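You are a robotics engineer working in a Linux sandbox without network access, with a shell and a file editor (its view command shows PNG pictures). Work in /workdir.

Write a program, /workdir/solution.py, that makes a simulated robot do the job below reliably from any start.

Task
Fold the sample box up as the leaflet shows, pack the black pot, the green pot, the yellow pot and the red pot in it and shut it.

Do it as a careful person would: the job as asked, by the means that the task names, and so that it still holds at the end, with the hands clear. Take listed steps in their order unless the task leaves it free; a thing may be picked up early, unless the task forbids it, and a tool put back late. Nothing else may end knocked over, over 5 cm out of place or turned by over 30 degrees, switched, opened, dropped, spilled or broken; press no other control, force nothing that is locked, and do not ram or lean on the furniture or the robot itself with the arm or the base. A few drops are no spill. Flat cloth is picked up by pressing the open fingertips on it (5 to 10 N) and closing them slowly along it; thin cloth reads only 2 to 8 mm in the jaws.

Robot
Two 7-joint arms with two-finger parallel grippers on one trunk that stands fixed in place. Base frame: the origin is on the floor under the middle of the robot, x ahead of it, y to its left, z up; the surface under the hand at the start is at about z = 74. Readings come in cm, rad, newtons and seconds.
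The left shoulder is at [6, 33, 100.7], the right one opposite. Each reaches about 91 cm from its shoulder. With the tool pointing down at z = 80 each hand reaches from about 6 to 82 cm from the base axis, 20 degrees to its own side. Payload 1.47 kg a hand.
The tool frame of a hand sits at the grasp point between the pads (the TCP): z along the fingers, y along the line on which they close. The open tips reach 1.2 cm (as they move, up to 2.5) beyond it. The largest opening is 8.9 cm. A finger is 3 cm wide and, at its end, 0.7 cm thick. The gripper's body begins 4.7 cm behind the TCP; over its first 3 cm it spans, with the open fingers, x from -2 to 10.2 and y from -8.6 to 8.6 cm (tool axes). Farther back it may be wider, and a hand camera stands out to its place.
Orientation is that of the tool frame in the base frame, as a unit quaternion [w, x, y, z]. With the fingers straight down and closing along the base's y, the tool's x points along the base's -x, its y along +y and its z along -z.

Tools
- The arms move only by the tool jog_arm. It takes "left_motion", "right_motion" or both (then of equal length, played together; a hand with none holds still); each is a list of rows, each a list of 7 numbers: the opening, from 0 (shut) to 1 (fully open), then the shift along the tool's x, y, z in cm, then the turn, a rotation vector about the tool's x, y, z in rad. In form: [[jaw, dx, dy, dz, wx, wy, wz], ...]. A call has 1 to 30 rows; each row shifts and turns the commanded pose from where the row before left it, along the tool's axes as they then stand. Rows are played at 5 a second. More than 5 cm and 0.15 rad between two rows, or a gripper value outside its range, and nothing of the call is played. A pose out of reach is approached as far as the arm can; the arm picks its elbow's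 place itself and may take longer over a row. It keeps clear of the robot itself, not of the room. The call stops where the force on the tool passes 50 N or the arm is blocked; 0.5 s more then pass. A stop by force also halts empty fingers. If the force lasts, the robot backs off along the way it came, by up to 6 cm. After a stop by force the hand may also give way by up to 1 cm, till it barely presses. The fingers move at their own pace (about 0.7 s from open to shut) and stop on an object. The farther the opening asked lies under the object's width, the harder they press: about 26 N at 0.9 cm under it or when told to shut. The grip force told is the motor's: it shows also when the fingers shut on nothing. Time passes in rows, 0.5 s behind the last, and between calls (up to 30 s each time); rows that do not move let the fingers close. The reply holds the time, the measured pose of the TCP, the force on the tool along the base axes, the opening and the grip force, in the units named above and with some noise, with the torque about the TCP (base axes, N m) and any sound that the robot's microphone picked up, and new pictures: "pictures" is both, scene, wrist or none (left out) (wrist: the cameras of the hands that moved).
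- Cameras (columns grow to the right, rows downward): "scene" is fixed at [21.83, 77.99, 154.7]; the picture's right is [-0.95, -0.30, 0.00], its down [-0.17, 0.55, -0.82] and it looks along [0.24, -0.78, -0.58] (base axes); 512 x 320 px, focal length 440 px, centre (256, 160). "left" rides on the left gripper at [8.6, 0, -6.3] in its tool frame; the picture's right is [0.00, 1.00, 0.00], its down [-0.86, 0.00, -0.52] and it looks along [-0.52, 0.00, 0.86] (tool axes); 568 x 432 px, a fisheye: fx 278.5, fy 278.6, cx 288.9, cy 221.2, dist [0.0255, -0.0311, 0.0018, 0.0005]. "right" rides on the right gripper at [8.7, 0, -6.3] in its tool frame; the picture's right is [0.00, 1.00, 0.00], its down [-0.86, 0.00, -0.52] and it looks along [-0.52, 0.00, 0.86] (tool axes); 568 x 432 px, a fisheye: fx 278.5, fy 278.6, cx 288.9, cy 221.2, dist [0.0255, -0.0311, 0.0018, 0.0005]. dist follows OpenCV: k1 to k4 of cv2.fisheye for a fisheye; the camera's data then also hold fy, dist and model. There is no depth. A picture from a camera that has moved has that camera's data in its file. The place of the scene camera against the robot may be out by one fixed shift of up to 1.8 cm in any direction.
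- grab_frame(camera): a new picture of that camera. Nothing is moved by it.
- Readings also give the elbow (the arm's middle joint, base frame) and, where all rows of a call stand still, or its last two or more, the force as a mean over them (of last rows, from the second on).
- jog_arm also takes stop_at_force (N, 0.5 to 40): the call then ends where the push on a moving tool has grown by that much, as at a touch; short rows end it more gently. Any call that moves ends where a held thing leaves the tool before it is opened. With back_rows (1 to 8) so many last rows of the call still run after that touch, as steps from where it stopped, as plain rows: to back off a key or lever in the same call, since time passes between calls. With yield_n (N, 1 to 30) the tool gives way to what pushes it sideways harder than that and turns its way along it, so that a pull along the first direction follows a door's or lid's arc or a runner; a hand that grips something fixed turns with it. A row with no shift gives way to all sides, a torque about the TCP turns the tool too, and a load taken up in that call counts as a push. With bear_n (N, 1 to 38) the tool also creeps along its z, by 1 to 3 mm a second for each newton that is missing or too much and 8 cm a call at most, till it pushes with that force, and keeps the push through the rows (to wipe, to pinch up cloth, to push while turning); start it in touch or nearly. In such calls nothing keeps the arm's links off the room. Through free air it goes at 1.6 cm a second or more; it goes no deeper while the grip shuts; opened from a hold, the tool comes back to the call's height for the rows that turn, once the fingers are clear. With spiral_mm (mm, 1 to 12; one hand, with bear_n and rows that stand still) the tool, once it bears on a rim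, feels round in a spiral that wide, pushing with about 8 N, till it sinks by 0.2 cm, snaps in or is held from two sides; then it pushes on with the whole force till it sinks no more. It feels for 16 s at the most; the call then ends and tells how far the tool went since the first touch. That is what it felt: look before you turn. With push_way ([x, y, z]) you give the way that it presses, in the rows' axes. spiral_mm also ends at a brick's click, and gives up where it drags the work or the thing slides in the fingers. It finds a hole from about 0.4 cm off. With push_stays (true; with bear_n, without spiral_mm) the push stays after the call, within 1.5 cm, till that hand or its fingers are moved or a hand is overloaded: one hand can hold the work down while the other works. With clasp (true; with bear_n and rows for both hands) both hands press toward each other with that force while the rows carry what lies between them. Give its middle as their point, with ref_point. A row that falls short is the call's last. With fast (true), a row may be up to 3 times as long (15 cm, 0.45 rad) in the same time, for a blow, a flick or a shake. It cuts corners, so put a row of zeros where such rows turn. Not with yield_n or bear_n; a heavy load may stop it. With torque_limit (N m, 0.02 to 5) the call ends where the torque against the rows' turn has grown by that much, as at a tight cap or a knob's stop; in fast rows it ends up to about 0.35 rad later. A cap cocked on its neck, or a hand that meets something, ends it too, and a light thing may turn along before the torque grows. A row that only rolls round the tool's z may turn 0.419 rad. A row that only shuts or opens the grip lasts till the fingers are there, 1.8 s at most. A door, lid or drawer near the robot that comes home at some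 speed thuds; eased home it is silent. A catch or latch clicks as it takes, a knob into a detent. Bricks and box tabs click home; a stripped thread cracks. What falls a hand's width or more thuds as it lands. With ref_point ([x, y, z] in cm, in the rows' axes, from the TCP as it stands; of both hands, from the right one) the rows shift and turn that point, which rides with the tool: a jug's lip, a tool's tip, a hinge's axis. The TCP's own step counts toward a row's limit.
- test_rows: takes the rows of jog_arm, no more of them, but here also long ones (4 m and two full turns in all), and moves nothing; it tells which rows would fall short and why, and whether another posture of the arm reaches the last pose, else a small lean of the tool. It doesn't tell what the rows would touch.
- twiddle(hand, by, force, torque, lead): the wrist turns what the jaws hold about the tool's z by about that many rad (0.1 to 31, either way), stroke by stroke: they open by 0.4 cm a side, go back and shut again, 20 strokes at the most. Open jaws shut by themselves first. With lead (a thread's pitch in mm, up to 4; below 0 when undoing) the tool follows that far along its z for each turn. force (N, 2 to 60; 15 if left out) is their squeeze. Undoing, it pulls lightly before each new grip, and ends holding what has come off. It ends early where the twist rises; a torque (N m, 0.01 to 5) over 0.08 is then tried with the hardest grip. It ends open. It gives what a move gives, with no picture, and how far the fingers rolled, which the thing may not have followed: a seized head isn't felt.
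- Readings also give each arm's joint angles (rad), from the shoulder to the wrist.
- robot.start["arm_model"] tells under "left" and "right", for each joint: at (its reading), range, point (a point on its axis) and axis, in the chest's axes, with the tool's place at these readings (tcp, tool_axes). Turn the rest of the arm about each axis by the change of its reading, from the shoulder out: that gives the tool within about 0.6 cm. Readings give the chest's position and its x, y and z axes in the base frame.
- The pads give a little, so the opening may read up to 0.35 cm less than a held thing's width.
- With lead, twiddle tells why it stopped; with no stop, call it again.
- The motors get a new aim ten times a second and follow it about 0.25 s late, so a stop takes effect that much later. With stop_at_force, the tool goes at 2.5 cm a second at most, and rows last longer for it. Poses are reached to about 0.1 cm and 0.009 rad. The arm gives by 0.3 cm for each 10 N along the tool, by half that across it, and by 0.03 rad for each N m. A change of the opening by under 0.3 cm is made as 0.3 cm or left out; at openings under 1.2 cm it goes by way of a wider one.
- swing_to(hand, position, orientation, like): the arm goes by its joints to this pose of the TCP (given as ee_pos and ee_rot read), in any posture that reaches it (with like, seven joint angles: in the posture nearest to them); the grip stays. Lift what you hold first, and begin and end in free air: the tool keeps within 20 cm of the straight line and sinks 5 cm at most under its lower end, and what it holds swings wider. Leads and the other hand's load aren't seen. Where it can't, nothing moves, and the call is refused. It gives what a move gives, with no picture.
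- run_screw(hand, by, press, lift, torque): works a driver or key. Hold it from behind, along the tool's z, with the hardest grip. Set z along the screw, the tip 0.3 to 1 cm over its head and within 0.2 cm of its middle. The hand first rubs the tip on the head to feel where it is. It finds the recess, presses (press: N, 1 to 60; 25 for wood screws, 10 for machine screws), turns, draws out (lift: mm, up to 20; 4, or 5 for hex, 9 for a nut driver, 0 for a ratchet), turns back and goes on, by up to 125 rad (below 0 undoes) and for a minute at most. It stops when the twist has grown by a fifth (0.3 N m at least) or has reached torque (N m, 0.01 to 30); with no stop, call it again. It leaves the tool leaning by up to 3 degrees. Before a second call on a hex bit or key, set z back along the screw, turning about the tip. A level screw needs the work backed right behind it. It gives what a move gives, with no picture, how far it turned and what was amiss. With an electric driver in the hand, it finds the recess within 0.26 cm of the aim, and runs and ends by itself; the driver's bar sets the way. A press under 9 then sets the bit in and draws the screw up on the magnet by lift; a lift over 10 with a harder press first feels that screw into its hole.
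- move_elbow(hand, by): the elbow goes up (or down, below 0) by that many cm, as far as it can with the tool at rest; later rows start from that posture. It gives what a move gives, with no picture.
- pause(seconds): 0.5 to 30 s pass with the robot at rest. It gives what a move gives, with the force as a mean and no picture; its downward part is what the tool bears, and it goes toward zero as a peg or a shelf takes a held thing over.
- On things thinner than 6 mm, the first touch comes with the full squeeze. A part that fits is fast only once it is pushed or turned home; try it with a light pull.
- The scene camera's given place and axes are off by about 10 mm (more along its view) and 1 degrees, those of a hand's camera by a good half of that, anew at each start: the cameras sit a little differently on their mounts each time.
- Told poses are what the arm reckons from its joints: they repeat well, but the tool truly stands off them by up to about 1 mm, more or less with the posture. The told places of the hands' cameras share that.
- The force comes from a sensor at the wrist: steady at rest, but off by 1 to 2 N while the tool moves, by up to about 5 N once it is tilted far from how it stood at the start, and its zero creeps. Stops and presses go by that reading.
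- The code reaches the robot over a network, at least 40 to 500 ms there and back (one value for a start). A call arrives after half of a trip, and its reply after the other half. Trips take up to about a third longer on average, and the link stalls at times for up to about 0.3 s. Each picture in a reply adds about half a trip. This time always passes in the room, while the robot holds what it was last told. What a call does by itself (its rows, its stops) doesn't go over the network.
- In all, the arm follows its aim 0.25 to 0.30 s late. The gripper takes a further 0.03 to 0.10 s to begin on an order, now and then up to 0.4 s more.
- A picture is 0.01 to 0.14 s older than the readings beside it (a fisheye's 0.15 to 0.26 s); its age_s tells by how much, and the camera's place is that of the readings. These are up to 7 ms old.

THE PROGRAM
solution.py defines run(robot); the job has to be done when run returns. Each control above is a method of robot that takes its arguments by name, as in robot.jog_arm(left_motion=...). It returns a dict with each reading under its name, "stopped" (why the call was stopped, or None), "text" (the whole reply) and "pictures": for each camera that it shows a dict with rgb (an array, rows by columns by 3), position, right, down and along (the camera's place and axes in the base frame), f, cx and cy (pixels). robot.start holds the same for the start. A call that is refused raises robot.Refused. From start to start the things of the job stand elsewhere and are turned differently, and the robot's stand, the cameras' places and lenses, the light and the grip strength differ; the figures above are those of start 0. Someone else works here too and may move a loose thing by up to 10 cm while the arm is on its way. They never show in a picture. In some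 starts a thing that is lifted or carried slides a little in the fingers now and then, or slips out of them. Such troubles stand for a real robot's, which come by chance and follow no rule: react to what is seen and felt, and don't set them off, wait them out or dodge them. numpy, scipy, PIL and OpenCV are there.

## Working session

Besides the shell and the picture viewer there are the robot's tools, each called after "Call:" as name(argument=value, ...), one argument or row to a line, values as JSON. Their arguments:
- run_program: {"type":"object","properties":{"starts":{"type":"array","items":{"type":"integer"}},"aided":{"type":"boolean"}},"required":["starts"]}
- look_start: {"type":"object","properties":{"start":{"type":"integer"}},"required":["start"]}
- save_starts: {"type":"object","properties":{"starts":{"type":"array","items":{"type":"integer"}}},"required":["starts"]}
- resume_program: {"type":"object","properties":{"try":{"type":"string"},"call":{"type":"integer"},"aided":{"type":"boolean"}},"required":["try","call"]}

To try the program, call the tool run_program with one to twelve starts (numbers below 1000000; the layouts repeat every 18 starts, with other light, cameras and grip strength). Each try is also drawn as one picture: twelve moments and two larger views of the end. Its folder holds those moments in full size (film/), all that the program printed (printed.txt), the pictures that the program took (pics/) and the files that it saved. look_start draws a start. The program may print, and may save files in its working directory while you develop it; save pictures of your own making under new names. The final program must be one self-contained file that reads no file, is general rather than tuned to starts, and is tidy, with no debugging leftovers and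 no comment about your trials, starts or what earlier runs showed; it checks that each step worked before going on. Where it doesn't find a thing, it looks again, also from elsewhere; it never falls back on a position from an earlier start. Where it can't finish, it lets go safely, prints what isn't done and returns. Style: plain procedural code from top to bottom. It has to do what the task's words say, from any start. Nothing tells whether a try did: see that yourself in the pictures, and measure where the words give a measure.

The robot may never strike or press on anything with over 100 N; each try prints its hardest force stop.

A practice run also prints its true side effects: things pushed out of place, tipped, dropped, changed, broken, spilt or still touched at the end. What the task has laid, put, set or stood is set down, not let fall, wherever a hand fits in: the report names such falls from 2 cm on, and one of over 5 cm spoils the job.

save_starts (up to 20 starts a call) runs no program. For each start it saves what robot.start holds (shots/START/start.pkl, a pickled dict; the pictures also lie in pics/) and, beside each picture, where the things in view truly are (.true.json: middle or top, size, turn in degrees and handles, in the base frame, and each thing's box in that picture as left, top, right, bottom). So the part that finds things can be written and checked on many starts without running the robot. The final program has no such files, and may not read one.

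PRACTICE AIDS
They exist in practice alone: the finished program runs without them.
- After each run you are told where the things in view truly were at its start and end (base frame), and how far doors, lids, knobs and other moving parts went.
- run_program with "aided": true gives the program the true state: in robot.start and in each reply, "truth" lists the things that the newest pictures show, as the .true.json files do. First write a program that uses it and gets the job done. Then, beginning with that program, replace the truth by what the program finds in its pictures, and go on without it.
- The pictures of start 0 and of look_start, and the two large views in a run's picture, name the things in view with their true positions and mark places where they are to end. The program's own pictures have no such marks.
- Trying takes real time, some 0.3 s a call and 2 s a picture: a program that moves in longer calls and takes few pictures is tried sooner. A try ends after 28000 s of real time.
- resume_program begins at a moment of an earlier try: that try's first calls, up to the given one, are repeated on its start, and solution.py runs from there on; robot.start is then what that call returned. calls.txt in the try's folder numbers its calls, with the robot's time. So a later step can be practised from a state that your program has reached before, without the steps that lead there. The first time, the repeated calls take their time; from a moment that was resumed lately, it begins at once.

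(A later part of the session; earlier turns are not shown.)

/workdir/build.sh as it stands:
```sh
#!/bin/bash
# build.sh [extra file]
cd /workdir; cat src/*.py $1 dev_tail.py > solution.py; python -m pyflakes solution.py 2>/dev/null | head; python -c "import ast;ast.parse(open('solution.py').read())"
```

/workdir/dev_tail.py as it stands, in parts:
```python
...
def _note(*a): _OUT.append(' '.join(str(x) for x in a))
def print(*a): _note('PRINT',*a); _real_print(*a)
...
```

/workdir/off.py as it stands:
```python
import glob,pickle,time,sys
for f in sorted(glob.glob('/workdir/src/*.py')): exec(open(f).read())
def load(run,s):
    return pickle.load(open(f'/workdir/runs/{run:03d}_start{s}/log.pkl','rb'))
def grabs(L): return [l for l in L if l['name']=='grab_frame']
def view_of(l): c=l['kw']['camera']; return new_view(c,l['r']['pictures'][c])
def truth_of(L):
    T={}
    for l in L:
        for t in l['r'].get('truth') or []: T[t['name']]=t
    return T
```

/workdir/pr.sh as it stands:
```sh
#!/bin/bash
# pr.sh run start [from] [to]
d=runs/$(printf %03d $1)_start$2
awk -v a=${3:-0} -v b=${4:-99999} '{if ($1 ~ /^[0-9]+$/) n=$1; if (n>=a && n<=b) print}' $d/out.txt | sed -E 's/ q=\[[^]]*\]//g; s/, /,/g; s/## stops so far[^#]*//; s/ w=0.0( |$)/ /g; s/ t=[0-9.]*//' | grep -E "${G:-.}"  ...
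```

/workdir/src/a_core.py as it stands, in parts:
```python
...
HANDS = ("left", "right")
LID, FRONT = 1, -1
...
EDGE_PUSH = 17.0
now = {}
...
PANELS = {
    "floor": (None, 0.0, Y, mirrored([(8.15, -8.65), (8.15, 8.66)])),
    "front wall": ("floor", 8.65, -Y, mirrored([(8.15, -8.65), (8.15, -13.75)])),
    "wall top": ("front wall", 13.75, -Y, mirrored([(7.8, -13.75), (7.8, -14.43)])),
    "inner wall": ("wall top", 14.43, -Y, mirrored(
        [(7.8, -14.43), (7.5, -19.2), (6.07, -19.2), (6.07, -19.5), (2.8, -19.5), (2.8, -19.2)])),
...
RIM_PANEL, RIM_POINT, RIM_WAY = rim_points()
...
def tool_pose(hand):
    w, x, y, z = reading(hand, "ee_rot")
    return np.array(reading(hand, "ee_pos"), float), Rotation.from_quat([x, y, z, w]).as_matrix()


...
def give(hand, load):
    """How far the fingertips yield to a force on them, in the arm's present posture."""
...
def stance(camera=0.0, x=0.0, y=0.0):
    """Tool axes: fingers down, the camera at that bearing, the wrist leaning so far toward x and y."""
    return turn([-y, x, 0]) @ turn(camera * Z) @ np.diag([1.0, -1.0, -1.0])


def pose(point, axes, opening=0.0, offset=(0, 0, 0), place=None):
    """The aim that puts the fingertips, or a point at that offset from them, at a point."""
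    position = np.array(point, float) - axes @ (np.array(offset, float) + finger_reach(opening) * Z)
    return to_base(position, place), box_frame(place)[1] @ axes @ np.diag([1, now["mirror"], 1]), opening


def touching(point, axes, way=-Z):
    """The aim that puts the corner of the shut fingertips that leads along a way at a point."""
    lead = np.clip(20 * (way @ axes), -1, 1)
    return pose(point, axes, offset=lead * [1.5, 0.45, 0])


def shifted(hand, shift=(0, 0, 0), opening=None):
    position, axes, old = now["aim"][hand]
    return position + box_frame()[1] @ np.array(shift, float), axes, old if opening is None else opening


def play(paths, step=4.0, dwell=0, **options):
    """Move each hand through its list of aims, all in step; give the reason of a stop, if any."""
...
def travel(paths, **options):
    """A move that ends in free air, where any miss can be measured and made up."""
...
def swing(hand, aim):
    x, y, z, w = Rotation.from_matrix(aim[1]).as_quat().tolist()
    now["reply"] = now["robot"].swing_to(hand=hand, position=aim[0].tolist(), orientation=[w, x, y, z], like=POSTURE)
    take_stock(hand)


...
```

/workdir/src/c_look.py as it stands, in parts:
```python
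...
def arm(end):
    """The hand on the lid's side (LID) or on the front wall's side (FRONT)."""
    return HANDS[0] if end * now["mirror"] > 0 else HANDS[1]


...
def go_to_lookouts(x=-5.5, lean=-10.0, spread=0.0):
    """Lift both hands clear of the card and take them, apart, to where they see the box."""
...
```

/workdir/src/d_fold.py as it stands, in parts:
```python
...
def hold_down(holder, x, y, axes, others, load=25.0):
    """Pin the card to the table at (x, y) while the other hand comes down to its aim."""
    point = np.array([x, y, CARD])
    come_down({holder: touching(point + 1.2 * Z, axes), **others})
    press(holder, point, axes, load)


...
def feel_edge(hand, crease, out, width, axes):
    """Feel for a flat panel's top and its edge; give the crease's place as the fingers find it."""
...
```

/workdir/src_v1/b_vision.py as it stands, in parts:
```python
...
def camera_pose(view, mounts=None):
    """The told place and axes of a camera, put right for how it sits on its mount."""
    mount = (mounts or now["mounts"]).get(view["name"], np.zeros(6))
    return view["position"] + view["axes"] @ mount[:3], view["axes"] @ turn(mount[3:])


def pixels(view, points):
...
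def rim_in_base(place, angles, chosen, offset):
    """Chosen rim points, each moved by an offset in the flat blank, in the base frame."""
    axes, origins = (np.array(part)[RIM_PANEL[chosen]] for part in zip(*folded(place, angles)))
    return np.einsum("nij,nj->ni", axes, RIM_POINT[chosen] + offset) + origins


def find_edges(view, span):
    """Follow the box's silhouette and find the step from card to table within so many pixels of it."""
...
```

```bash
cd /workdir; python - <<'EOF'
import pickle
S=pickle.load(open('shots/6/start.pkl','rb')); print(S['arm_model']['left']['range'],S['arm_model']['right']['range'])
EOF
cat > tmp/x1.py <<'EOF'
def run(robot):
    now.update(robot=robot, reply=robot.start, clicks=0, holding=None, table=74.0, mirror=1,
               place=np.array([43.3, 0.1, 0.0]), angles=dict.fromkeys(PANELS, 0.0),
               mounts={hand: np.zeros(6) for hand in HANDS})
    now["arm model"] = robot.start["arm_model"]
    now["aim"] = {hand: (*tool_pose(hand), 0.0) for hand in HANDS}
    for end in (LID, FRONT):
        swing(arm(end), pose([-5, 26 * end, 30], stance(60 * end)))
    h='left'
    for x,y in ((-13.6,23.4),(-13.6,40),(-11.5,40),(-8,40),(-14.2,23.4)):
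        travel({h:[pose([x,y,8],stance()),pose([x,y,1],stance())]})
        for k in range(4):
            travel({h:[pose([x,y,0.2],stance())]})
            play({h:[pose([x,y,0.1],stance())]+[pose([x,y,0]-give(h,8*Z),stance())]*3},dwell=2)
        travel({h:[pose([x,y,8],stance())]})
EOF
./build.sh tmp/x1.py
```

```text
[[-3.05433, 3.05433], [-2.02458, 2.05949], [-3.05433, 3.05433], [-0.05236, 3.15905], [-3.05433, 3.05433], [-1.65806, 3.10669], [-3.05433, 3.05433]] [[-3.05433, 3.05433], [-2.02458, 2.05949], [-3.05433, 3.05433], [-0.05236, 3.15905], [-3.05433, 3.05433], [-1.65806, 3.10669], [-3.05433, 3.05433]]
```

Call:
run_program(
  starts=[6],
  aided=true,
)

```text
start 6: the program ran to its end; ended at 95 s after 52 calls; force stops 0; side effects: none; picture: runs/042_start6/film.png
truly, at the start (base frame, cm): sample box middle [43.3, 0.1, 74.1], turned 0.0 degrees; black pot middle [64.6, 12.4, 75.2], turned 44.0 degrees; sample box inside top [43.3, 0.3, 74.3], turned 0.0 degrees; green pot middle [66.7, -5.2, 75.2], turned 45.0 degrees; yellow pot middle [63.0, -26.1, 75.2], turned 1.0 degrees; red pot middle [66.8, -14.3, 75.2], turned 59.0 degrees; sample box inner wall middle [43.3, -16.9, 74.1], turned to -0.0 degrees (shut 90.0, open 0.0); sample box wall top middle [43.3, -14.0, 74.1], turned to -0.0 degrees (shut 90.0, open 0.0); sample box front wall middle [43.3, -11.1, 74.1], turned to -0.0 degrees (shut 90.0, open 0.0); sample box left front ear middle [32.6, -11.1, 74.1], turned to -0.0 degrees (shut 90.0, open 0.0); sample box right front ear middle [54.0, -11.2, 74.1], turned to -0.0 degrees (shut 90.0, open 0.0); sample box left back ear middle [32.6, 11.3, 74.1], turned to 0.0 degrees (shut 90.0, open 0.0); sample box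 back wall middle [43.3, 11.3, 74.1], turned to -0.0 degrees (shut 90.0, open 0.0); sample box left lid wing middle [33.7, 22.4, 74.1], turned to 0.0 degrees (shut 90.0, open 0.0); sample box lid middle [43.4, 22.0, 74.1], turned to 0.0 degrees (shut 90.0, open 0.0); sample box left side middle [32.6, 0.1, 74.1], turned to -0.0 degrees (shut 90.0, open 0.0)
truly, at the end (base frame, cm): sample box middle [43.3, 0.1, 74.1], turned 0.0 degrees; black pot middle [64.6, 12.4, 75.2], turned 44.0 degrees; sample box inside top [43.3, 0.3, 74.3], turned 0.0 degrees; green pot middle [66.7, -5.2, 75.2], turned 45.0 degrees; yellow pot middle [63.0, -26.1, 75.2], turned 1.0 degrees; red pot middle [66.8, -14.3, 75.2], turned 59.0 degrees; sample box left lid wing middle [33.7, 22.4, 74.1], turned to 0.0 degrees (shut 90.0, open 0.0); sample box left back ear middle [32.6, 11.3, 74.1], turned to 0.0 degrees (shut 90.0, open 0.0); sample box lid middle [43.4, 22.0, 74.1], turned to 0.0 degrees (shut 90.0, open 0.0); sample box lid flap middle [43.4, 32.3, 74.1], turned to 0.0 degrees (shut 90.0, open 0.0); sample box back wall middle [43.3, 11.3, 74.1], turned to -0.0 degrees (shut 90.0, open 0.0); sample box left side middle [32.6, 0.1, 74.1], turned to -0.0 degrees (shut 90.0, open 0.0); sample box right lid wing middle [53.1, 22.3, 74.1], turned to 0.0 degrees (shut 90.0, open 0.0); sample box right back ear middle [54.0, 11.2, 74.1], turned to 0.0 degrees (shut 90.0, open 0.0); sample box inner wall middle [43.3, -16.9, 74.1], turned to -0.0 degrees (shut 90.0, open 0.0); sample box wall top middle [43.3, -14.0, 74.1], turned to -0.0 degrees (shut 90.0, open 0.0)
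truly, parts that move: sample box inner wall turns from 90 (shut) to 0 (open) degrees: -0 at the start, -0 to -0 on the way, -0 at the end; sample box wall top turns from 90 (shut) to 0 (open) degrees: -0 at the start, -0 to -0 on the way, -0 at the end; sample box front wall turns from 90 (shut) to 0 (open) degrees: -0 at the start, -0 to -0 on the way, -0 at the end; sample box left front ear turns from 90 (shut) to 0 (open) degrees: -0 at the start, -0 to -0 on the way, -0 at the end; sample box right front ear turns from 90 (shut) to 0 (open) degrees: -0 at the start, -0 to -0 on the way, -0 at the end; sample box left back ear turns from 90 (shut) to 0 (open) degrees: 0 at the start, 0 to 0 on the way, 0 at the end; sample box back wall turns from 90 (shut) to 0 (open) degrees: -0 at the start, -0 to -0 on the way, -0 at the end; sample box left lid wing turns from 90 (shut) to 0 (open) degrees: 0 at the start, 0 to 0 on the way, 0 at the end
```

```bash
cd /workdir; grep -v travel runs/042_start6/out.txt | cut -c1-200
```

```text
1 t=4.9 swing | l tip=[-4.98, 25.99, 31.24] e=[0.9, 14.5, -0.8] F=[-0.2, -0.2, -0.1] w=8.89 q=[0.0, -0.5, 0.1, 2.2, 0.1, 1.4, 1.2]
2 t=9.8 swing | r tip=[-5.0, -26.0, 31.21] e=[-4.1, -7.3, 2.1] F=[-0.1, 0.1, 0.3] w=8.89 q=[0.1, -0.5, 0.1, 2.2, 0.1, 1.4, 1.2]
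5 t=16.2  | l tip=[-13.63, 23.44, 0.03] e=[0.2, -0.0, 0.4] F=[-1.7, -1.6, 9.2] w=0.0 q=[0.3, -0.2, 0.1, 3.0, 0.0, 0.4, 0.4]
7 t=19.4  | l tip=[-13.59, 23.44, 0.04] e=[0.2, -0.0, 0.4] F=[-2.1, -1.6, 8.9] w=0.0 q=[0.3, -0.2, 0.1, 3.0, 0.0, 0.4, 0.4]
9 t=22.7  | l tip=[-13.6, 23.44, 0.04] e=[0.2, -0.0, 0.4] F=[-1.8, -1.9, 9.0] w=0.0 q=[0.3, -0.2, 0.1, 3.0, 0.0, 0.4, 0.4]
11 t=25.9  | l tip=[-13.62, 23.45, 0.03] e=[0.2, -0.0, 0.4] F=[-1.9, -1.5, 10.3] w=0.0 q=[0.3, -0.2, 0.1, 3.0, 0.0, 0.4, 0.4]
15 t=33.4  | l tip=[-13.51, 40.08, 0.03] e=[0.3, 0.1, 0.4] F=[0.1, -0.3, 8.6] w=0.0 q=[-0.0, -0.3, -0.4, 3.0, -0.3, 0.4, -0.1]
17 t=36.6  | l tip=[-13.5, 40.05, 0.04] e=[0.3, 0.1, 0.4] F=[0.4, 0.0, 7.3] w=0.0 q=[-0.0, -0.3, -0.4, 3.0, -0.3, 0.4, -0.1]
19 t=39.9  | l tip=[-13.55, 40.02, 0.05] e=[0.2, 0.1, 0.4] F=[0.5, -0.6, 7.7] w=0.0 q=[-0.0, -0.3, -0.4, 3.0, -0.3, 0.4, -0.1]
21 t=43.1  | l tip=[-13.57, 40.05, 0.05] e=[0.2, 0.1, 0.4] F=[0.1, -2.6, 9.0] w=0.0 q=[-0.0, -0.3, -0.4, 3.0, -0.3, 0.4, -0.1]
25 t=49.8  | l tip=[-11.41, 40.06, 0.03] e=[0.3, 0.1, 0.4] F=[0.1, -0.4, 9.4] w=0.0 q=[0.0, -0.2, -0.4, 3.0, -0.2, 0.4, -0.1]
27 t=53.0  | l tip=[-11.44, 40.06, 0.04] e=[0.3, 0.1, 0.4] F=[0.2, 0.4, 8.6] w=0.0 q=[0.0, -0.2, -0.4, 3.0, -0.2, 0.4, -0.1]
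29 t=56.2  | l tip=[-11.43, 40.04, 0.04] e=[0.3, 0.1, 0.4] F=[-0.2, -0.1, 10.0] w=0.0 q=[0.0, -0.2, -0.4, 3.0, -0.2, 0.4, -0.1]
31 t=59.5  | l tip=[-11.45, 40.06, 0.03] e=[0.3, 0.1, 0.4] F=[-0.9, 1.0, 9.3] w=0.0 q=[0.0, -0.2, -0.4, 3.0, -0.2, 0.4, -0.1]
35 t=66.2  | l tip=[-7.94, 40.02, 0.04] e=[0.3, 0.1, 0.4] F=[0.2, 0.4, 7.3] w=0.0 q=[0.1, -0.1, -0.4, 2.9, -0.1, 0.4, -0.2]
37 t=69.4  | l tip=[-7.99, 40.06, 0.03] e=[0.2, 0.1, 0.4] F=[-0.2, 0.7, 8.5] w=0.0 q=[0.1, -0.1, -0.4, 2.9, -0.1, 0.4, -0.2]
39 t=72.7  | l tip=[-7.99, 40.05, 0.04] e=[0.2, 0.1, 0.4] F=[-0.6, 0.8, 8.0] w=0.0 q=[0.1, -0.1, -0.4, 2.9, -0.1, 0.4, -0.2]
41 t=75.9  | l tip=[-7.93, 40.06, 0.06] e=[0.3, 0.1, 0.4] F=[-0.2, 0.7, 8.7] w=0.0 q=[0.1, -0.1, -0.4, 2.8, -0.1, 0.4, -0.2]
45 t=83.4  | l tip=[-14.23, 23.46, 0.05] e=[0.2, -0.0, 0.4] F=[0.0, 1.7, 8.7] w=0.0 q=[0.4, -0.3, 0.0, 3.0, 0.0, 0.4, 0.4]
47 t=86.7  | l tip=[-14.21, 23.44, 0.02] e=[0.2, -0.0, 0.4] F=[-0.5, 1.8, 9.9] w=0.0 q=[0.4, -0.3, 0.0, 3.0, 0.0, 0.4, 0.4]
49 t=89.9  | l tip=[-14.24, 23.47, 0.03] e=[0.1, -0.0, 0.4] F=[-1.1, 2.1, 10.6] w=0.0 q=[0.4, -0.3, 0.0, 3.0, 0.0, 0.4, 0.4]
51 t=93.2  | l tip=[-14.31, 23.49, 0.01] e=[0.1, 0.0, 0.3] F=[-2.1, 2.0, 10.9] w=0.0 q=[0.4, -0.3, 0.0, 3.0, 0.0, 0.4, 0.4]
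```

```bash
cd /workdir; cat > tmp/x1.py <<'EOF'
def run(robot):
    now.update(robot=robot, reply=robot.start, clicks=0, holding=None, table=74.0, mirror=1,
               place=np.array([43.3, 0.1, 0.0]), angles=dict.fromkeys(PANELS, 0.0),
               mounts={hand: np.zeros(6) for hand in HANDS})
    now["arm model"] = robot.start["arm_model"]
    now["aim"] = {hand: (*tool_pose(hand), 0.0) for hand in HANDS}
    for end in (LID, FRONT):
        swing(arm(end), pose([-5, 26 * end, 30], stance(60 * end)))
    hand='left'; width=4.28; axes=stance()
    for side in (-1,1):
      go_to_lookouts()
      out=side*X; crease=7.72*out+23*Y
      x, ax = (7, stance(0, 10, -20)) if side < 0 else (-3, stance(90, 0, -15))
      need_hold=True
      for k in range(15 if side<0 else 6):
        if need_hold:
            travel({h:[shifted(h,3*Z)] for h in HANDS})
            hold_down('right',x,21,ax,{hand:touching(crease+(width-1.5)*out+2.2*Z,axes,-out)},35)
        def at(reach, height, load=0 * Z):
            return touching(felt + reach * out + height * Z - give(hand, load), axes, -out)
        felt, idle = feel_edge(hand, crease, out, width, axes)
        v=k%3 if side<0 else 0
        path=[[at(width, 0.1)] + [at(width, 0, 8 * Z)] * 3 + [at(width, 0, EDGE_PUSH * out + 3 * Z)],
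              [at(width, 0, 6*out+10 * Z)] * 3 + [at(width, 0, EDGE_PUSH * out + 3 * Z)],
              [at(width+.4, 0.15),at(width+.4, 0,3*Z),at(width+.4, 0,3*Z),at(width,0,3*Z),at(width,0,8*out+3*Z)] + [at(width, 0, EDGE_PUSH * out + 3 * Z)]][v]
        _note('VARIANT',side,v)
        need_hold=bool(play({hand:path},dwell=2))
        play({hand:[at(width+.3,0.2),at(width+.3,1.5),at(width-1.5,1.5)]})
EOF
./build.sh tmp/x1.py
```

```text
(no output)
```

Call:
run_program(
  starts=[6],
  aided=true,
)

```text
start 6: the program crashed; ended at 141 s after 68 calls; force stops 4, the hardest at 50 N; side effects: sb box lid is still touched; sb box left dust is still touched; picture: runs/043_start6/film.png
truly, at the start (base frame, cm): sample box middle [43.3, 0.1, 74.1], turned 0.0 degrees; black pot middle [64.6, 12.4, 75.2], turned 44.0 degrees; sample box inside top [43.3, 0.3, 74.3], turned 0.0 degrees; green pot middle [66.7, -5.2, 75.2], turned 45.0 degrees; yellow pot middle [63.0, -26.1, 75.2], turned 1.0 degrees; red pot middle [66.8, -14.3, 75.2], turned 59.0 degrees; sample box inner wall middle [43.3, -16.9, 74.1], turned to -0.0 degrees (shut 90.0, open 0.0); sample box wall top middle [43.3, -14.0, 74.1], turned to -0.0 degrees (shut 90.0, open 0.0); sample box front wall middle [43.3, -11.1, 74.1], turned to -0.0 degrees (shut 90.0, open 0.0); sample box left front ear middle [32.6, -11.1, 74.1], turned to -0.0 degrees (shut 90.0, open 0.0); sample box right front ear middle [54.0, -11.2, 74.1], turned to -0.0 degrees (shut 90.0, open 0.0); sample box left back ear middle [32.6, 11.3, 74.1], turned to 0.0 degrees (shut 90.0, open 0.0); sample box back wall middle [43.3, 11.3, 74.1], turned to -0.0 degrees (shut 90.0, open 0.0); sample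 box left lid wing middle [33.7, 22.4, 74.1], turned to 0.0 degrees (shut 90.0, open 0.0); sample box lid middle [43.4, 22.0, 74.1], turned to 0.0 degrees (shut 90.0, open 0.0); sample box left side middle [32.6, 0.1, 74.1], turned to -0.0 degrees (shut 90.0, open 0.0)
truly, at the end (base frame, cm): sample box middle [43.4, 0.1, 74.2], turned 0.0 degrees; black pot middle [64.6, 12.4, 75.2], turned 44.0 degrees; sample box inside top [43.4, 0.3, 74.3], turned 0.0 degrees; green pot middle [66.7, -5.2, 75.2], turned 45.0 degrees; yellow pot middle [63.0, -26.1, 75.2], turned 1.0 degrees; red pot middle [66.8, -14.3, 75.2], turned 59.0 degrees; sample box left lid wing middle [33.9, 22.4, 74.2], turned to 0.2 degrees (shut 90.0, open 0.0); sample box right lid wing middle [53.3, 22.3, 74.2], turned to 0.6 degrees (shut 90.0, open 0.0); sample box lid middle [43.6, 22.0, 74.1], turned to 0.1 degrees (shut 90.0, open 0.0); sample box right back ear middle [54.2, 11.2, 74.2], turned to 0.0 degrees (shut 90.0, open 0.0); sample box back wall middle [43.5, 11.3, 74.1], turned to -0.1 degrees (shut 90.0, open 0.0); sample box left back ear middle [32.8, 11.4, 74.2], turned to -0.0 degrees (shut 90.0, open 0.0); sample box lid flap middle [43.6, 32.3, 74.1], turned to 0.2 degrees (shut 90.0, open 0.0); sample box right side middle [54.2, 0.1, 74.2], turned to 0.0 degrees (shut 90.0, open 0.0); sample box left side middle [32.7, 0.2, 74.2], turned to -0.0 degrees (shut 90.0, open 0.0); sample box right front ear middle [54.1, -11.2, 74.2], turned to 0.0 degrees (shut 90.0, open 0.0)
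truly, parts that move: sample box inner wall turns from 90 (shut) to 0 (open) degrees: -0 at the start, -0 to -0 on the way, -0 at the end; sample box wall top turns from 90 (shut) to 0 (open) degrees: -0 at the start, -0 to -0 on the way, -0 at the end; sample box front wall turns from 90 (shut) to 0 (open) degrees: -0 at the start, -0 to -0 on the way, 0 at the end; sample box left front ear turns from 90 (shut) to 0 (open) degrees: -0 at the start, -0 to -0 on the way, -0 at the end; sample box right front ear turns from 90 (shut) to 0 (open) degrees: -0 at the start, -0 to -0 on the way, 0 at the end; sample box left back ear turns from 90 (shut) to 0 (open) degrees: 0 at the start, 0 to 0 on the way, -0 at the end; sample box back wall turns from 90 (shut) to 0 (open) degrees: -0 at the start, -0.2 to -0 on the way, -0.1 at the end; sample box left lid wing turns from 90 (shut) to 0 (open) degrees: 0 at the start, -0.1 to 1.4 on the way, 0.2 at the end
Traceback (most recent call last):
  File "solution.py", line 1241, in run
    else: _run(rb)
          ~~~~^^^^
  File "solution.py", line 1180, in run
    felt, idle = feel_edge(hand, crease, out, width, axes)
                 ~~~~~~~~~^^^^^^^^^^^^^^^^^^^^^^^^^^^^^^^^
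  File "solution.py", line 654, in feel_edge
    need(False, "the panel's edge was not felt")
    ~~~~^^^^^^^^^^^^^^^^^^^^^^^^^^^^^^^^^^^^^^^^
  File "solution.py", line 49, in need
    raise RuntimeError(complaint)
RuntimeError: the panel's edge was not felt
```

```bash
cd /workdir; grep -A1 -E "VARIANT" runs/043_start6/out.txt | grep -v '^--' | paste - - | sed -E 's/ w=0.0//' | cut -c1-190; grep STOP runs/043_start6/out.txt | cut -c1-100
```

```text
VARIANT -1 0	12 t=33.6  | l tip=[-13.32, 23.06, 0.04] e=[-1.2, 0.3, -0.3] F=[-1.2, -0.1, 1.7] q=[0.4, -0.2, 0.0, 3.0, 0.0, 0.4, 0.4] STOP stopped in row 4 (left hand): the force on the tool 
VARIANT -1 1	24 t=56.1  | l tip=[-13.3, 23.02, 0.03] e=[-1.2, 0.3, -0.3] F=[-3.8, 0.6, 2.7] q=[0.3, -0.2, 0.1, 3.0, 0.0, 0.4, 0.4] STOP stopped in row 3 (left hand): the force on the tool pa
VARIANT -1 2	36 t=79.3  | l tip=[-13.29, 22.93, 0.03] e=[-1.2, 0.2, -0.3] F=[-1.6, 1.5, 2.0] q=[0.3, -0.2, 0.1, 3.0, 0.0, 0.4, 0.4] STOP stopped in row 6 (left hand): the force on the tool p
VARIANT -1 0	48 t=102.8  | l tip=[-13.28, 22.96, 0.08] e=[-1.1, 0.2, -0.2] F=[-20.3, -0.8, 7.5] q=[0.3, -0.2, 0.1, 3.0, 0.1, 0.4, 0.3]
VARIANT -1 1	53 t=111.1  | l tip=[-13.17, 23.06, 0.03] e=[-1.1, 0.3, -0.3] F=[-4.6, 1.1, 7.1] q=[0.3, -0.2, 0.1, 3.0, 0.1, 0.4, 0.4] STOP stopped in row 3 (left hand): the force on the tool 
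12 t=33.6  | l tip=[-13.32, 23.06, 0.04] e=[-1.2, 0.3, -0.3] F=[-1.2, -0.1, 1.7] w=0.0 q=[0.4, -0.2,
24 t=56.1  | l tip=[-13.3, 23.02, 0.03] e=[-1.2, 0.3, -0.3] F=[-3.8, 0.6, 2.7] w=0.0 q=[0.3, -0.2, 0
36 t=79.3  | l tip=[-13.29, 22.93, 0.03] e=[-1.2, 0.2, -0.3] F=[-1.6, 1.5, 2.0] w=0.0 q=[0.3, -0.2, 
53 t=111.1  | l tip=[-13.17, 23.06, 0.03] e=[-1.1, 0.3, -0.3] F=[-4.6, 1.1, 7.1] w=0.0 q=[0.3, -0.2,
```

```bash
cd /workdir; cat > tmp/x1.py <<'EOF'
def run(robot):
    now.update(robot=robot, reply=robot.start, clicks=0, holding=None, table=74.0, mirror=1,
               place=np.array([43.3, 0.1, 0.0]), angles=dict.fromkeys(PANELS, 0.0),
               mounts={hand: np.zeros(6) for hand in HANDS})
    now["arm model"] = robot.start["arm_model"]
    now["aim"] = {hand: (*tool_pose(hand), 0.0) for hand in HANDS}
    for end in (LID, FRONT):
        swing(arm(end), pose([-5, 26 * end, 30], stance(60 * end)))
    hand='left'; width=4.13
    for side in (1,-1):
      go_to_lookouts()
      out=side*X; crease=7.72*out+23*Y
      x, ax = (7, stance(0, 10, -20)) if side < 0 else (-3, stance(90, 0, -15))
      need_hold=True
      for k in range(20 if side<0 else 6):
        v=k%5 if side<0 else 0
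        axes=[stance(),stance(4),stance(0,0,4),stance(0,-3*side,0),stance()][v]
        if need_hold:
            travel({h:[shifted(h,3*Z)] for h in HANDS})
            hold_down('right',x,21,ax,{hand:touching(crease+(width-1.5)*out+2.2*Z,axes,-out)},35 if v!=4 else 15)
        def at(reach, height, load=0 * Z):
            return touching(felt + reach * out + height * Z - give(hand, load), axes, -out)
        try: felt, idle = feel_edge(hand, crease, out, width, axes)
        except RuntimeError as e: _note('VARIANT',side,v,e); need_hold=True; continue
        crease=felt*[1,1,0]
        path=[at(width, 0, 6*out+10 * Z)] * 3 + [at(width, 0, EDGE_PUSH * out + 3 * Z)]
        _note('VARIANT',side,v)
        need_hold=bool(play({hand:path},dwell=2)) or v>=3
        play({hand:[at(width+.3,0.2),at(width+.3,1.5),at(width-1.5,1.5)]})
EOF
./build.sh tmp/x1.py
```

```text
(no output)
```

Call:
run_program(
  starts=[6],
  aided=true,
)

```text
start 6: the program ran to its end; ended at 597 s after 292 calls; force stops 0; side effects: sb box lid is still touched; sb box left dust is still touched; picture: runs/044_start6/film.png
truly, at the start (base frame, cm): sample box middle [43.3, 0.1, 74.1], turned 0.0 degrees; black pot middle [64.6, 12.4, 75.2], turned 44.0 degrees; sample box inside top [43.3, 0.3, 74.3], turned 0.0 degrees; green pot middle [66.7, -5.2, 75.2], turned 45.0 degrees; yellow pot middle [63.0, -26.1, 75.2], turned 1.0 degrees; red pot middle [66.8, -14.3, 75.2], turned 59.0 degrees; sample box inner wall middle [43.3, -16.9, 74.1], turned to -0.0 degrees (shut 90.0, open 0.0); sample box wall top middle [43.3, -14.0, 74.1], turned to -0.0 degrees (shut 90.0, open 0.0); sample box front wall middle [43.3, -11.1, 74.1], turned to -0.0 degrees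 (shut 90.0, open 0.0); sample box left front ear middle [32.6, -11.1, 74.1], turned to -0.0 degrees (shut 90.0, open 0.0); sample box right front ear middle [54.0, -11.2, 74.1], turned to -0.0 degrees (shut 90.0, open 0.0); sample box left back ear middle [32.6, 11.3, 74.1], turned to 0.0 degrees (shut 90.0, open 0.0); sample box back wall middle [43.3, 11.3, 74.1], turned to -0.0 degrees (shut 90.0, open 0.0); sample box left lid wing middle [33.7, 22.4, 74.1], turned to 0.0 degrees (shut 90.0, open 0.0); sample box lid middle [43.4, 22.0, 74.1], turned to 0.0 degrees (shut 90.0, open 0.0); sample box left side middle [32.6, 0.1, 74.1], turned to -0.0 degrees (shut 90.0, open 0.0)
truly, at the end (base frame, cm): sample box middle [43.6, 0.0, 74.2], turned 0.0 degrees; black pot middle [64.6, 12.4, 75.2], turned 44.0 degrees; sample box inside top [43.6, 0.2, 74.3], turned 0.0 degrees; green pot middle [66.7, -5.2, 75.2], turned 45.0 degrees; yellow pot middle [63.0, -26.1, 75.2], turned 1.0 degrees; red pot middle [66.8, -14.3, 75.2], turned 59.0 degrees; sample box left lid wing middle [34.1, 22.4, 74.1], turned to -0.0 degrees (shut 90.0, open 0.0); sample box right lid wing middle [53.5, 22.2, 74.2], turned to 0.7 degrees (shut 90.0, open 0.0); sample box lid middle [43.8, 21.9, 74.1], turned to 0.1 degrees (shut 90.0, open 0.0); sample box back wall middle [43.7, 11.2, 74.2], turned to -0.1 degrees (shut 90.0, open 0.0); sample box right back ear middle [54.4, 11.1, 74.2], turned to -0.0 degrees (shut 90.0, open 0.0); sample box left back ear middle [33.0, 11.3, 74.2], turned to -0.0 degrees (shut 90.0, open 0.0); sample box lid flap middle [43.9, 32.2, 74.2], turned to 0.2 degrees (shut 90.0, open 0.0); sample box right side middle [54.4, -0.1, 74.2], turned to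 0.4 degrees (shut 90.0, open 0.0); sample box left side middle [32.9, 0.1, 74.2], turned to -0.0 degrees (shut 90.0, open 0.0); sample box front wall middle [43.5, -11.2, 74.2], turned to 0.0 degrees (shut 90.0, open 0.0)
truly, parts that move: sample box inner wall turns from 90 (shut) to 0 (open) degrees: -0 at the start, -0 to -0 on the way, -0 at the end; sample box wall top turns from 90 (shut) to 0 (open) degrees: -0 at the start, -0 to -0 on the way, -0 at the end; sample box front wall turns from 90 (shut) to 0 (open) degrees: -0 at the start, -0 to -0 on the way, 0 at the end; sample box left front ear turns from 90 (shut) to 0 (open) degrees: -0 at the start, -0 to -0 on the way, 0 at the end; sample box right front ear turns from 90 (shut) to 0 (open) degrees: -0 at the start, -0 to -0 on the way, 0 at the end; sample box left back ear turns from 90 (shut) to 0 (open) degrees: 0 at the start, 0 to 0 on the way, -0 at the end; sample box back wall turns from 90 (shut) to 0 (open) degrees: -0 at the start, -0.1 to -0 on the way, -0.1 at the end; sample box left lid wing turns from 90 (shut) to 0 (open) degrees: 0 at the start, -0.1 to 1.6 on the way, -0 at the end
```

```bash
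cd /workdir; grep -A1 -E "VARIANT" runs/044_start6/out.txt | grep -v '^--' | paste - - | sed -E 's/ w=0.0//; s/q=\[[^]]*\]//' | cut -c1-150
```

```text
VARIANT 1 0	15 t=41.4  | l tip=[13.61, 22.91, 0.15] e=[1.3, -0.1, 0.9] F=[18.0, 0.4, 3.0] 
VARIANT 1 0	20 t=50.8  | l tip=[13.6, 22.93, 0.15] e=[1.3, -0.1, 0.9] F=[18.1, 0.3, 3.3] 
VARIANT 1 0	29 t=68.2  | l tip=[13.61, 22.92, 0.13] e=[1.3, -0.1, 0.9] F=[18.3, 0.5, 3.0] 
VARIANT 1 0	38 t=85.6  | l tip=[13.6, 22.96, 0.14] e=[1.3, -0.0, 0.9] F=[19.1, 0.5, 2.2] 
VARIANT 1 0	47 t=103.0  | l tip=[13.61, 22.91, 0.16] e=[1.3, -0.1, 0.9] F=[20.2, 0.2, 2.0] 
VARIANT 1 0	52 t=113.0  | l tip=[13.59, 22.92, 0.14] e=[1.2, -0.1, 0.9] F=[16.0, 0.8, 5.3] 
VARIANT -1 0	63 t=140.3  | l tip=[-13.36, 22.96, 0.09] e=[-1.1, 0.2, -0.3] F=[-16.7, 0.8, 3.6] 
VARIANT -1 1	68 t=149.3  | l tip=[-13.34, 23.28, 0.09] e=[-1.1, 0.2, -0.3] F=[-16.2, 1.6, 3.1] 
VARIANT -1 2	73 t=158.3  | l tip=[-13.34, 22.95, 0.11] e=[-1.1, 0.1, -0.2] F=[-16.9, -0.6, 3.6] 
VARIANT -1 3	78 t=167.1  | l tip=[-13.34, 22.91, 0.16] e=[-1.1, 0.1, -0.3] F=[-16.4, 0.9, 2.5] 
VARIANT -1 4	90 t=189.6  | l tip=[-12.98, 22.85, 0.07] e=[-0.8, 0.1, -0.2] F=[-11.7, 1.1, 2.5] 
VARIANT -1 0 the panel's edge was not felt	103 t=216.3 travel | l tip=[-12.78, 22.79, 3.21] e=[-0.1, -0.1, -0.0] F=[-0.3, 0.0, -0.2]  | r tip=[4.76, 2
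VARIANT -1 1 the panel's edge was not felt	117 t=244.2 travel | l tip=[-12.78, 23.12, 3.21] e=[-0.0, -0.1, -0.0] F=[0.0, 0.0, 0.0]  | r tip=[4.77, 20.
VARIANT -1 2 the panel's edge was not felt	131 t=272.5 travel | l tip=[-12.77, 22.77, 3.12] e=[-0.1, -0.1, -0.1] F=[0.0, 0.2, -0.2]  | r tip=[4.76, 20
VARIANT -1 3 the panel's edge was not felt	145 t=300.6 travel | l tip=[-12.81, 22.7, 3.28] e=[-0.1, -0.2, -0.1] F=[0.0, 0.2, -0.1]  | r tip=[4.74, 20.
VARIANT -1 4 the panel's edge was not felt	159 t=327.5 travel | l tip=[-12.7, 22.97, 3.19] e=[0.0, 0.1, -0.0] F=[0.2, -0.2, -0.2]  | r tip=[5.14, 20.8
VARIANT -1 0 the panel's edge was not felt	170 t=351.4 travel | l tip=[-12.74, 22.95, 3.22] e=[-0.0, 0.1, -0.0] F=[0.1, 0.3, -0.3]  | r tip=[4.8, 20.3
VARIANT -1 1 the panel's edge was not felt	184 t=379.2 travel | l tip=[-12.68, 23.32, 3.21] e=[0.1, 0.1, -0.0] F=[0.4, 0.0, -0.2]  | r tip=[4.69, 20.2
VARIANT -1 2 the panel's edge was not felt	198 t=407.4 travel | l tip=[-12.69, 23.02, 3.25] e=[0.0, 0.1, -0.0] F=[0.1, -0.1, -0.1]  | r tip=[4.84, 20.
VARIANT -1 3 the panel's edge was not felt	212 t=435.3 travel | l tip=[-12.76, 22.93, 3.35] e=[-0.1, 0.0, -0.1] F=[0.5, 0.3, -0.2]  | r tip=[4.83, 20.
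VARIANT -1 4 the panel's edge was not felt	226 t=462.7 travel | l tip=[-12.74, 22.92, 3.15] e=[-0.0, 0.0, -0.1] F=[0.1, 0.1, -0.2]  | r tip=[5.16, 20.
VARIANT -1 0 the panel's edge was not felt	237 t=486.8 travel | l tip=[-12.77, 22.96, 3.24] e=[-0.1, 0.1, -0.0] F=[0.1, 0.4, 0.1]  | r tip=[4.76, 20.2
VARIANT -1 1 the panel's edge was not felt	251 t=514.9 travel | l tip=[-12.76, 23.29, 3.16] e=[-0.0, 0.0, -0.1] F=[0.3, 0.3, -0.1]  | r tip=[4.74, 20.
VARIANT -1 2 the panel's edge was not felt	265 t=543.0 travel | l tip=[-12.72, 22.95, 3.13] e=[-0.0, 0.0, -0.1] F=[0.1, 0.1, -0.4]  | r tip=[4.8, 20.3
VARIANT -1 3 the panel's edge was not felt	279 t=571.1 travel | l tip=[-12.75, 22.88, 3.26] e=[-0.1, -0.0, -0.1] F=[-0.1, 0.5, -0.3]  | r tip=[4.93, 2
VARIANT -1 4 the panel's edge was not felt	
```

```bash
cd /workdir; cat > ov.py <<'EOF'
exec(open('/workdir/off.py').read())
def overlay(views,out='tmp/a.png',s=2,pad=60):
    ims=[]
    for v in views:
        im=cv2.resize(np.asarray(v['lens']['rgb'],np.uint8),None,fx=s,fy=s,interpolation=cv2.INTER_CUBIC)
        P=pixels(v,rim_in_base(now['place'],now['angles'],np.arange(len(RIM_POINT)),0))
        for p in P: cv2.circle(im,tuple(int(round(c)) for c in (p+.5)*s-.5),1,(255,255,0),-1)
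        _,ch,face,o,pitch,rays=find_edges(v,8); eye,ax=camera_pose(v)
        for p in pixels(v,eye+rays@ax.T): cv2.circle(im,tuple(int(round(c)) for c in (p+.5)*s-.5),1,(255,0,0),-1)
        lo=np.clip((P.min(0)*s-pad).astype(int),0,None); hi=(P.max(0)*s+pad).astype(int)
        ims.append(im[lo[1]:hi[1],lo[0]:hi[0]])
    H=max(i.shape[0] for i in ims); cv2.imwrite(out,np.hstack([np.pad(i,((0,H-i.shape[0]),(0,0),(0,0))) for i in ims])[...,::-1])
if __name__=='__main__':
    L=load(int(sys.argv[1]),int(sys.argv[2])); G=grabs(L); k=int(sys.argv[3])
    g=[l for l in G if l['n']>=k][:2]; nxt=[l for l in L if l['n']>g[1]['n']]
    now.update((nxt[0] if nxt else g[1])['now']); 
    if len(sys.argv)>4: now['angles'].update(eval(sys.argv[4]))
    print([l['n'] for l in g],now['angles']); overlay([view_of(l) for l in g],s=3)
EOF
G=snap ./pr.sh 41 6 295 330 | cut -c1-150;  python ov.py 41 6 311 "{'lid':91,'back wall':90,'near back ear':90,'far back ear':90}"
```

```text
296 pack_pots.look_for_pots.snap TRUE sR=89 eRF=90 eLF=90 fw=90 wt=81 iw=98 flap=65 wR=94 wL=92 box=[43.4,0.3],-1.0
297 pack_pots.look_for_pots.snap TRUE sR=89 eRF=90 eLF=90 fw=90 wt=81 iw=98 flap=65 wR=94 wL=92 box=[43.4,0.3],-1.0
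299 look.snap TRUE sL=89 eRF=90 eLF=90 fw=90 wt=81 iw=98 flap=65 wR=94 wL=92 box=[43.4,0.3],-1.0
300 look.snap TRUE sL=89 eRF=90 eLF=90 fw=90 wt=81 iw=98 flap=65 wR=94 wL=92 box=[43.4,0.3],-1.0
312 work.look.snap TRUE sL=89 eRF=90 eLF=90 fw=90 wt=81 iw=98 lid=91 flap=89 wR=94 wL=92 box=[43.4,0.3],-1.0
313 work.look.snap TRUE sL=89 eRF=90 eLF=90 fw=90 wt=81 iw=98 lid=91 flap=89 wR=94 wL=92 box=[43.4,0.3],-1.0
324 work.look.snap TRUE sL=89 eRF=90 eLF=90 fw=90 wt=81 iw=98 lid=91 flap=89 wR=94 wL=92 box=[43.4,0.3],-1.0
325 work.look.snap TRUE sL=89 eRF=90 eLF=90 fw=90 wt=81 iw=98 lid=91 flap=89 wR=94 wL=92 box=[43.4,0.3],-1.0
[312, 313] {'floor': 0.0, 'front wall': np.float64(88.63620084387185), 'wall top': 90, 'inner wall': np.float64(90.0), 'back wall': 90, 'lid': 91, 'flap': np.float64(90.0), 'near side': np.float64(88.4007783484146), 'near wing': np.float64(92.27736776860255), 'near front ear': np.float64(92.09815428747622), 'near back ear': 90, 'far side': np.float64(89.45915546358661), 'far wing': np.float64(94.38673579360359), 'far front ear': np.float64(90.78676028934117), 'far back ear': 90}
```

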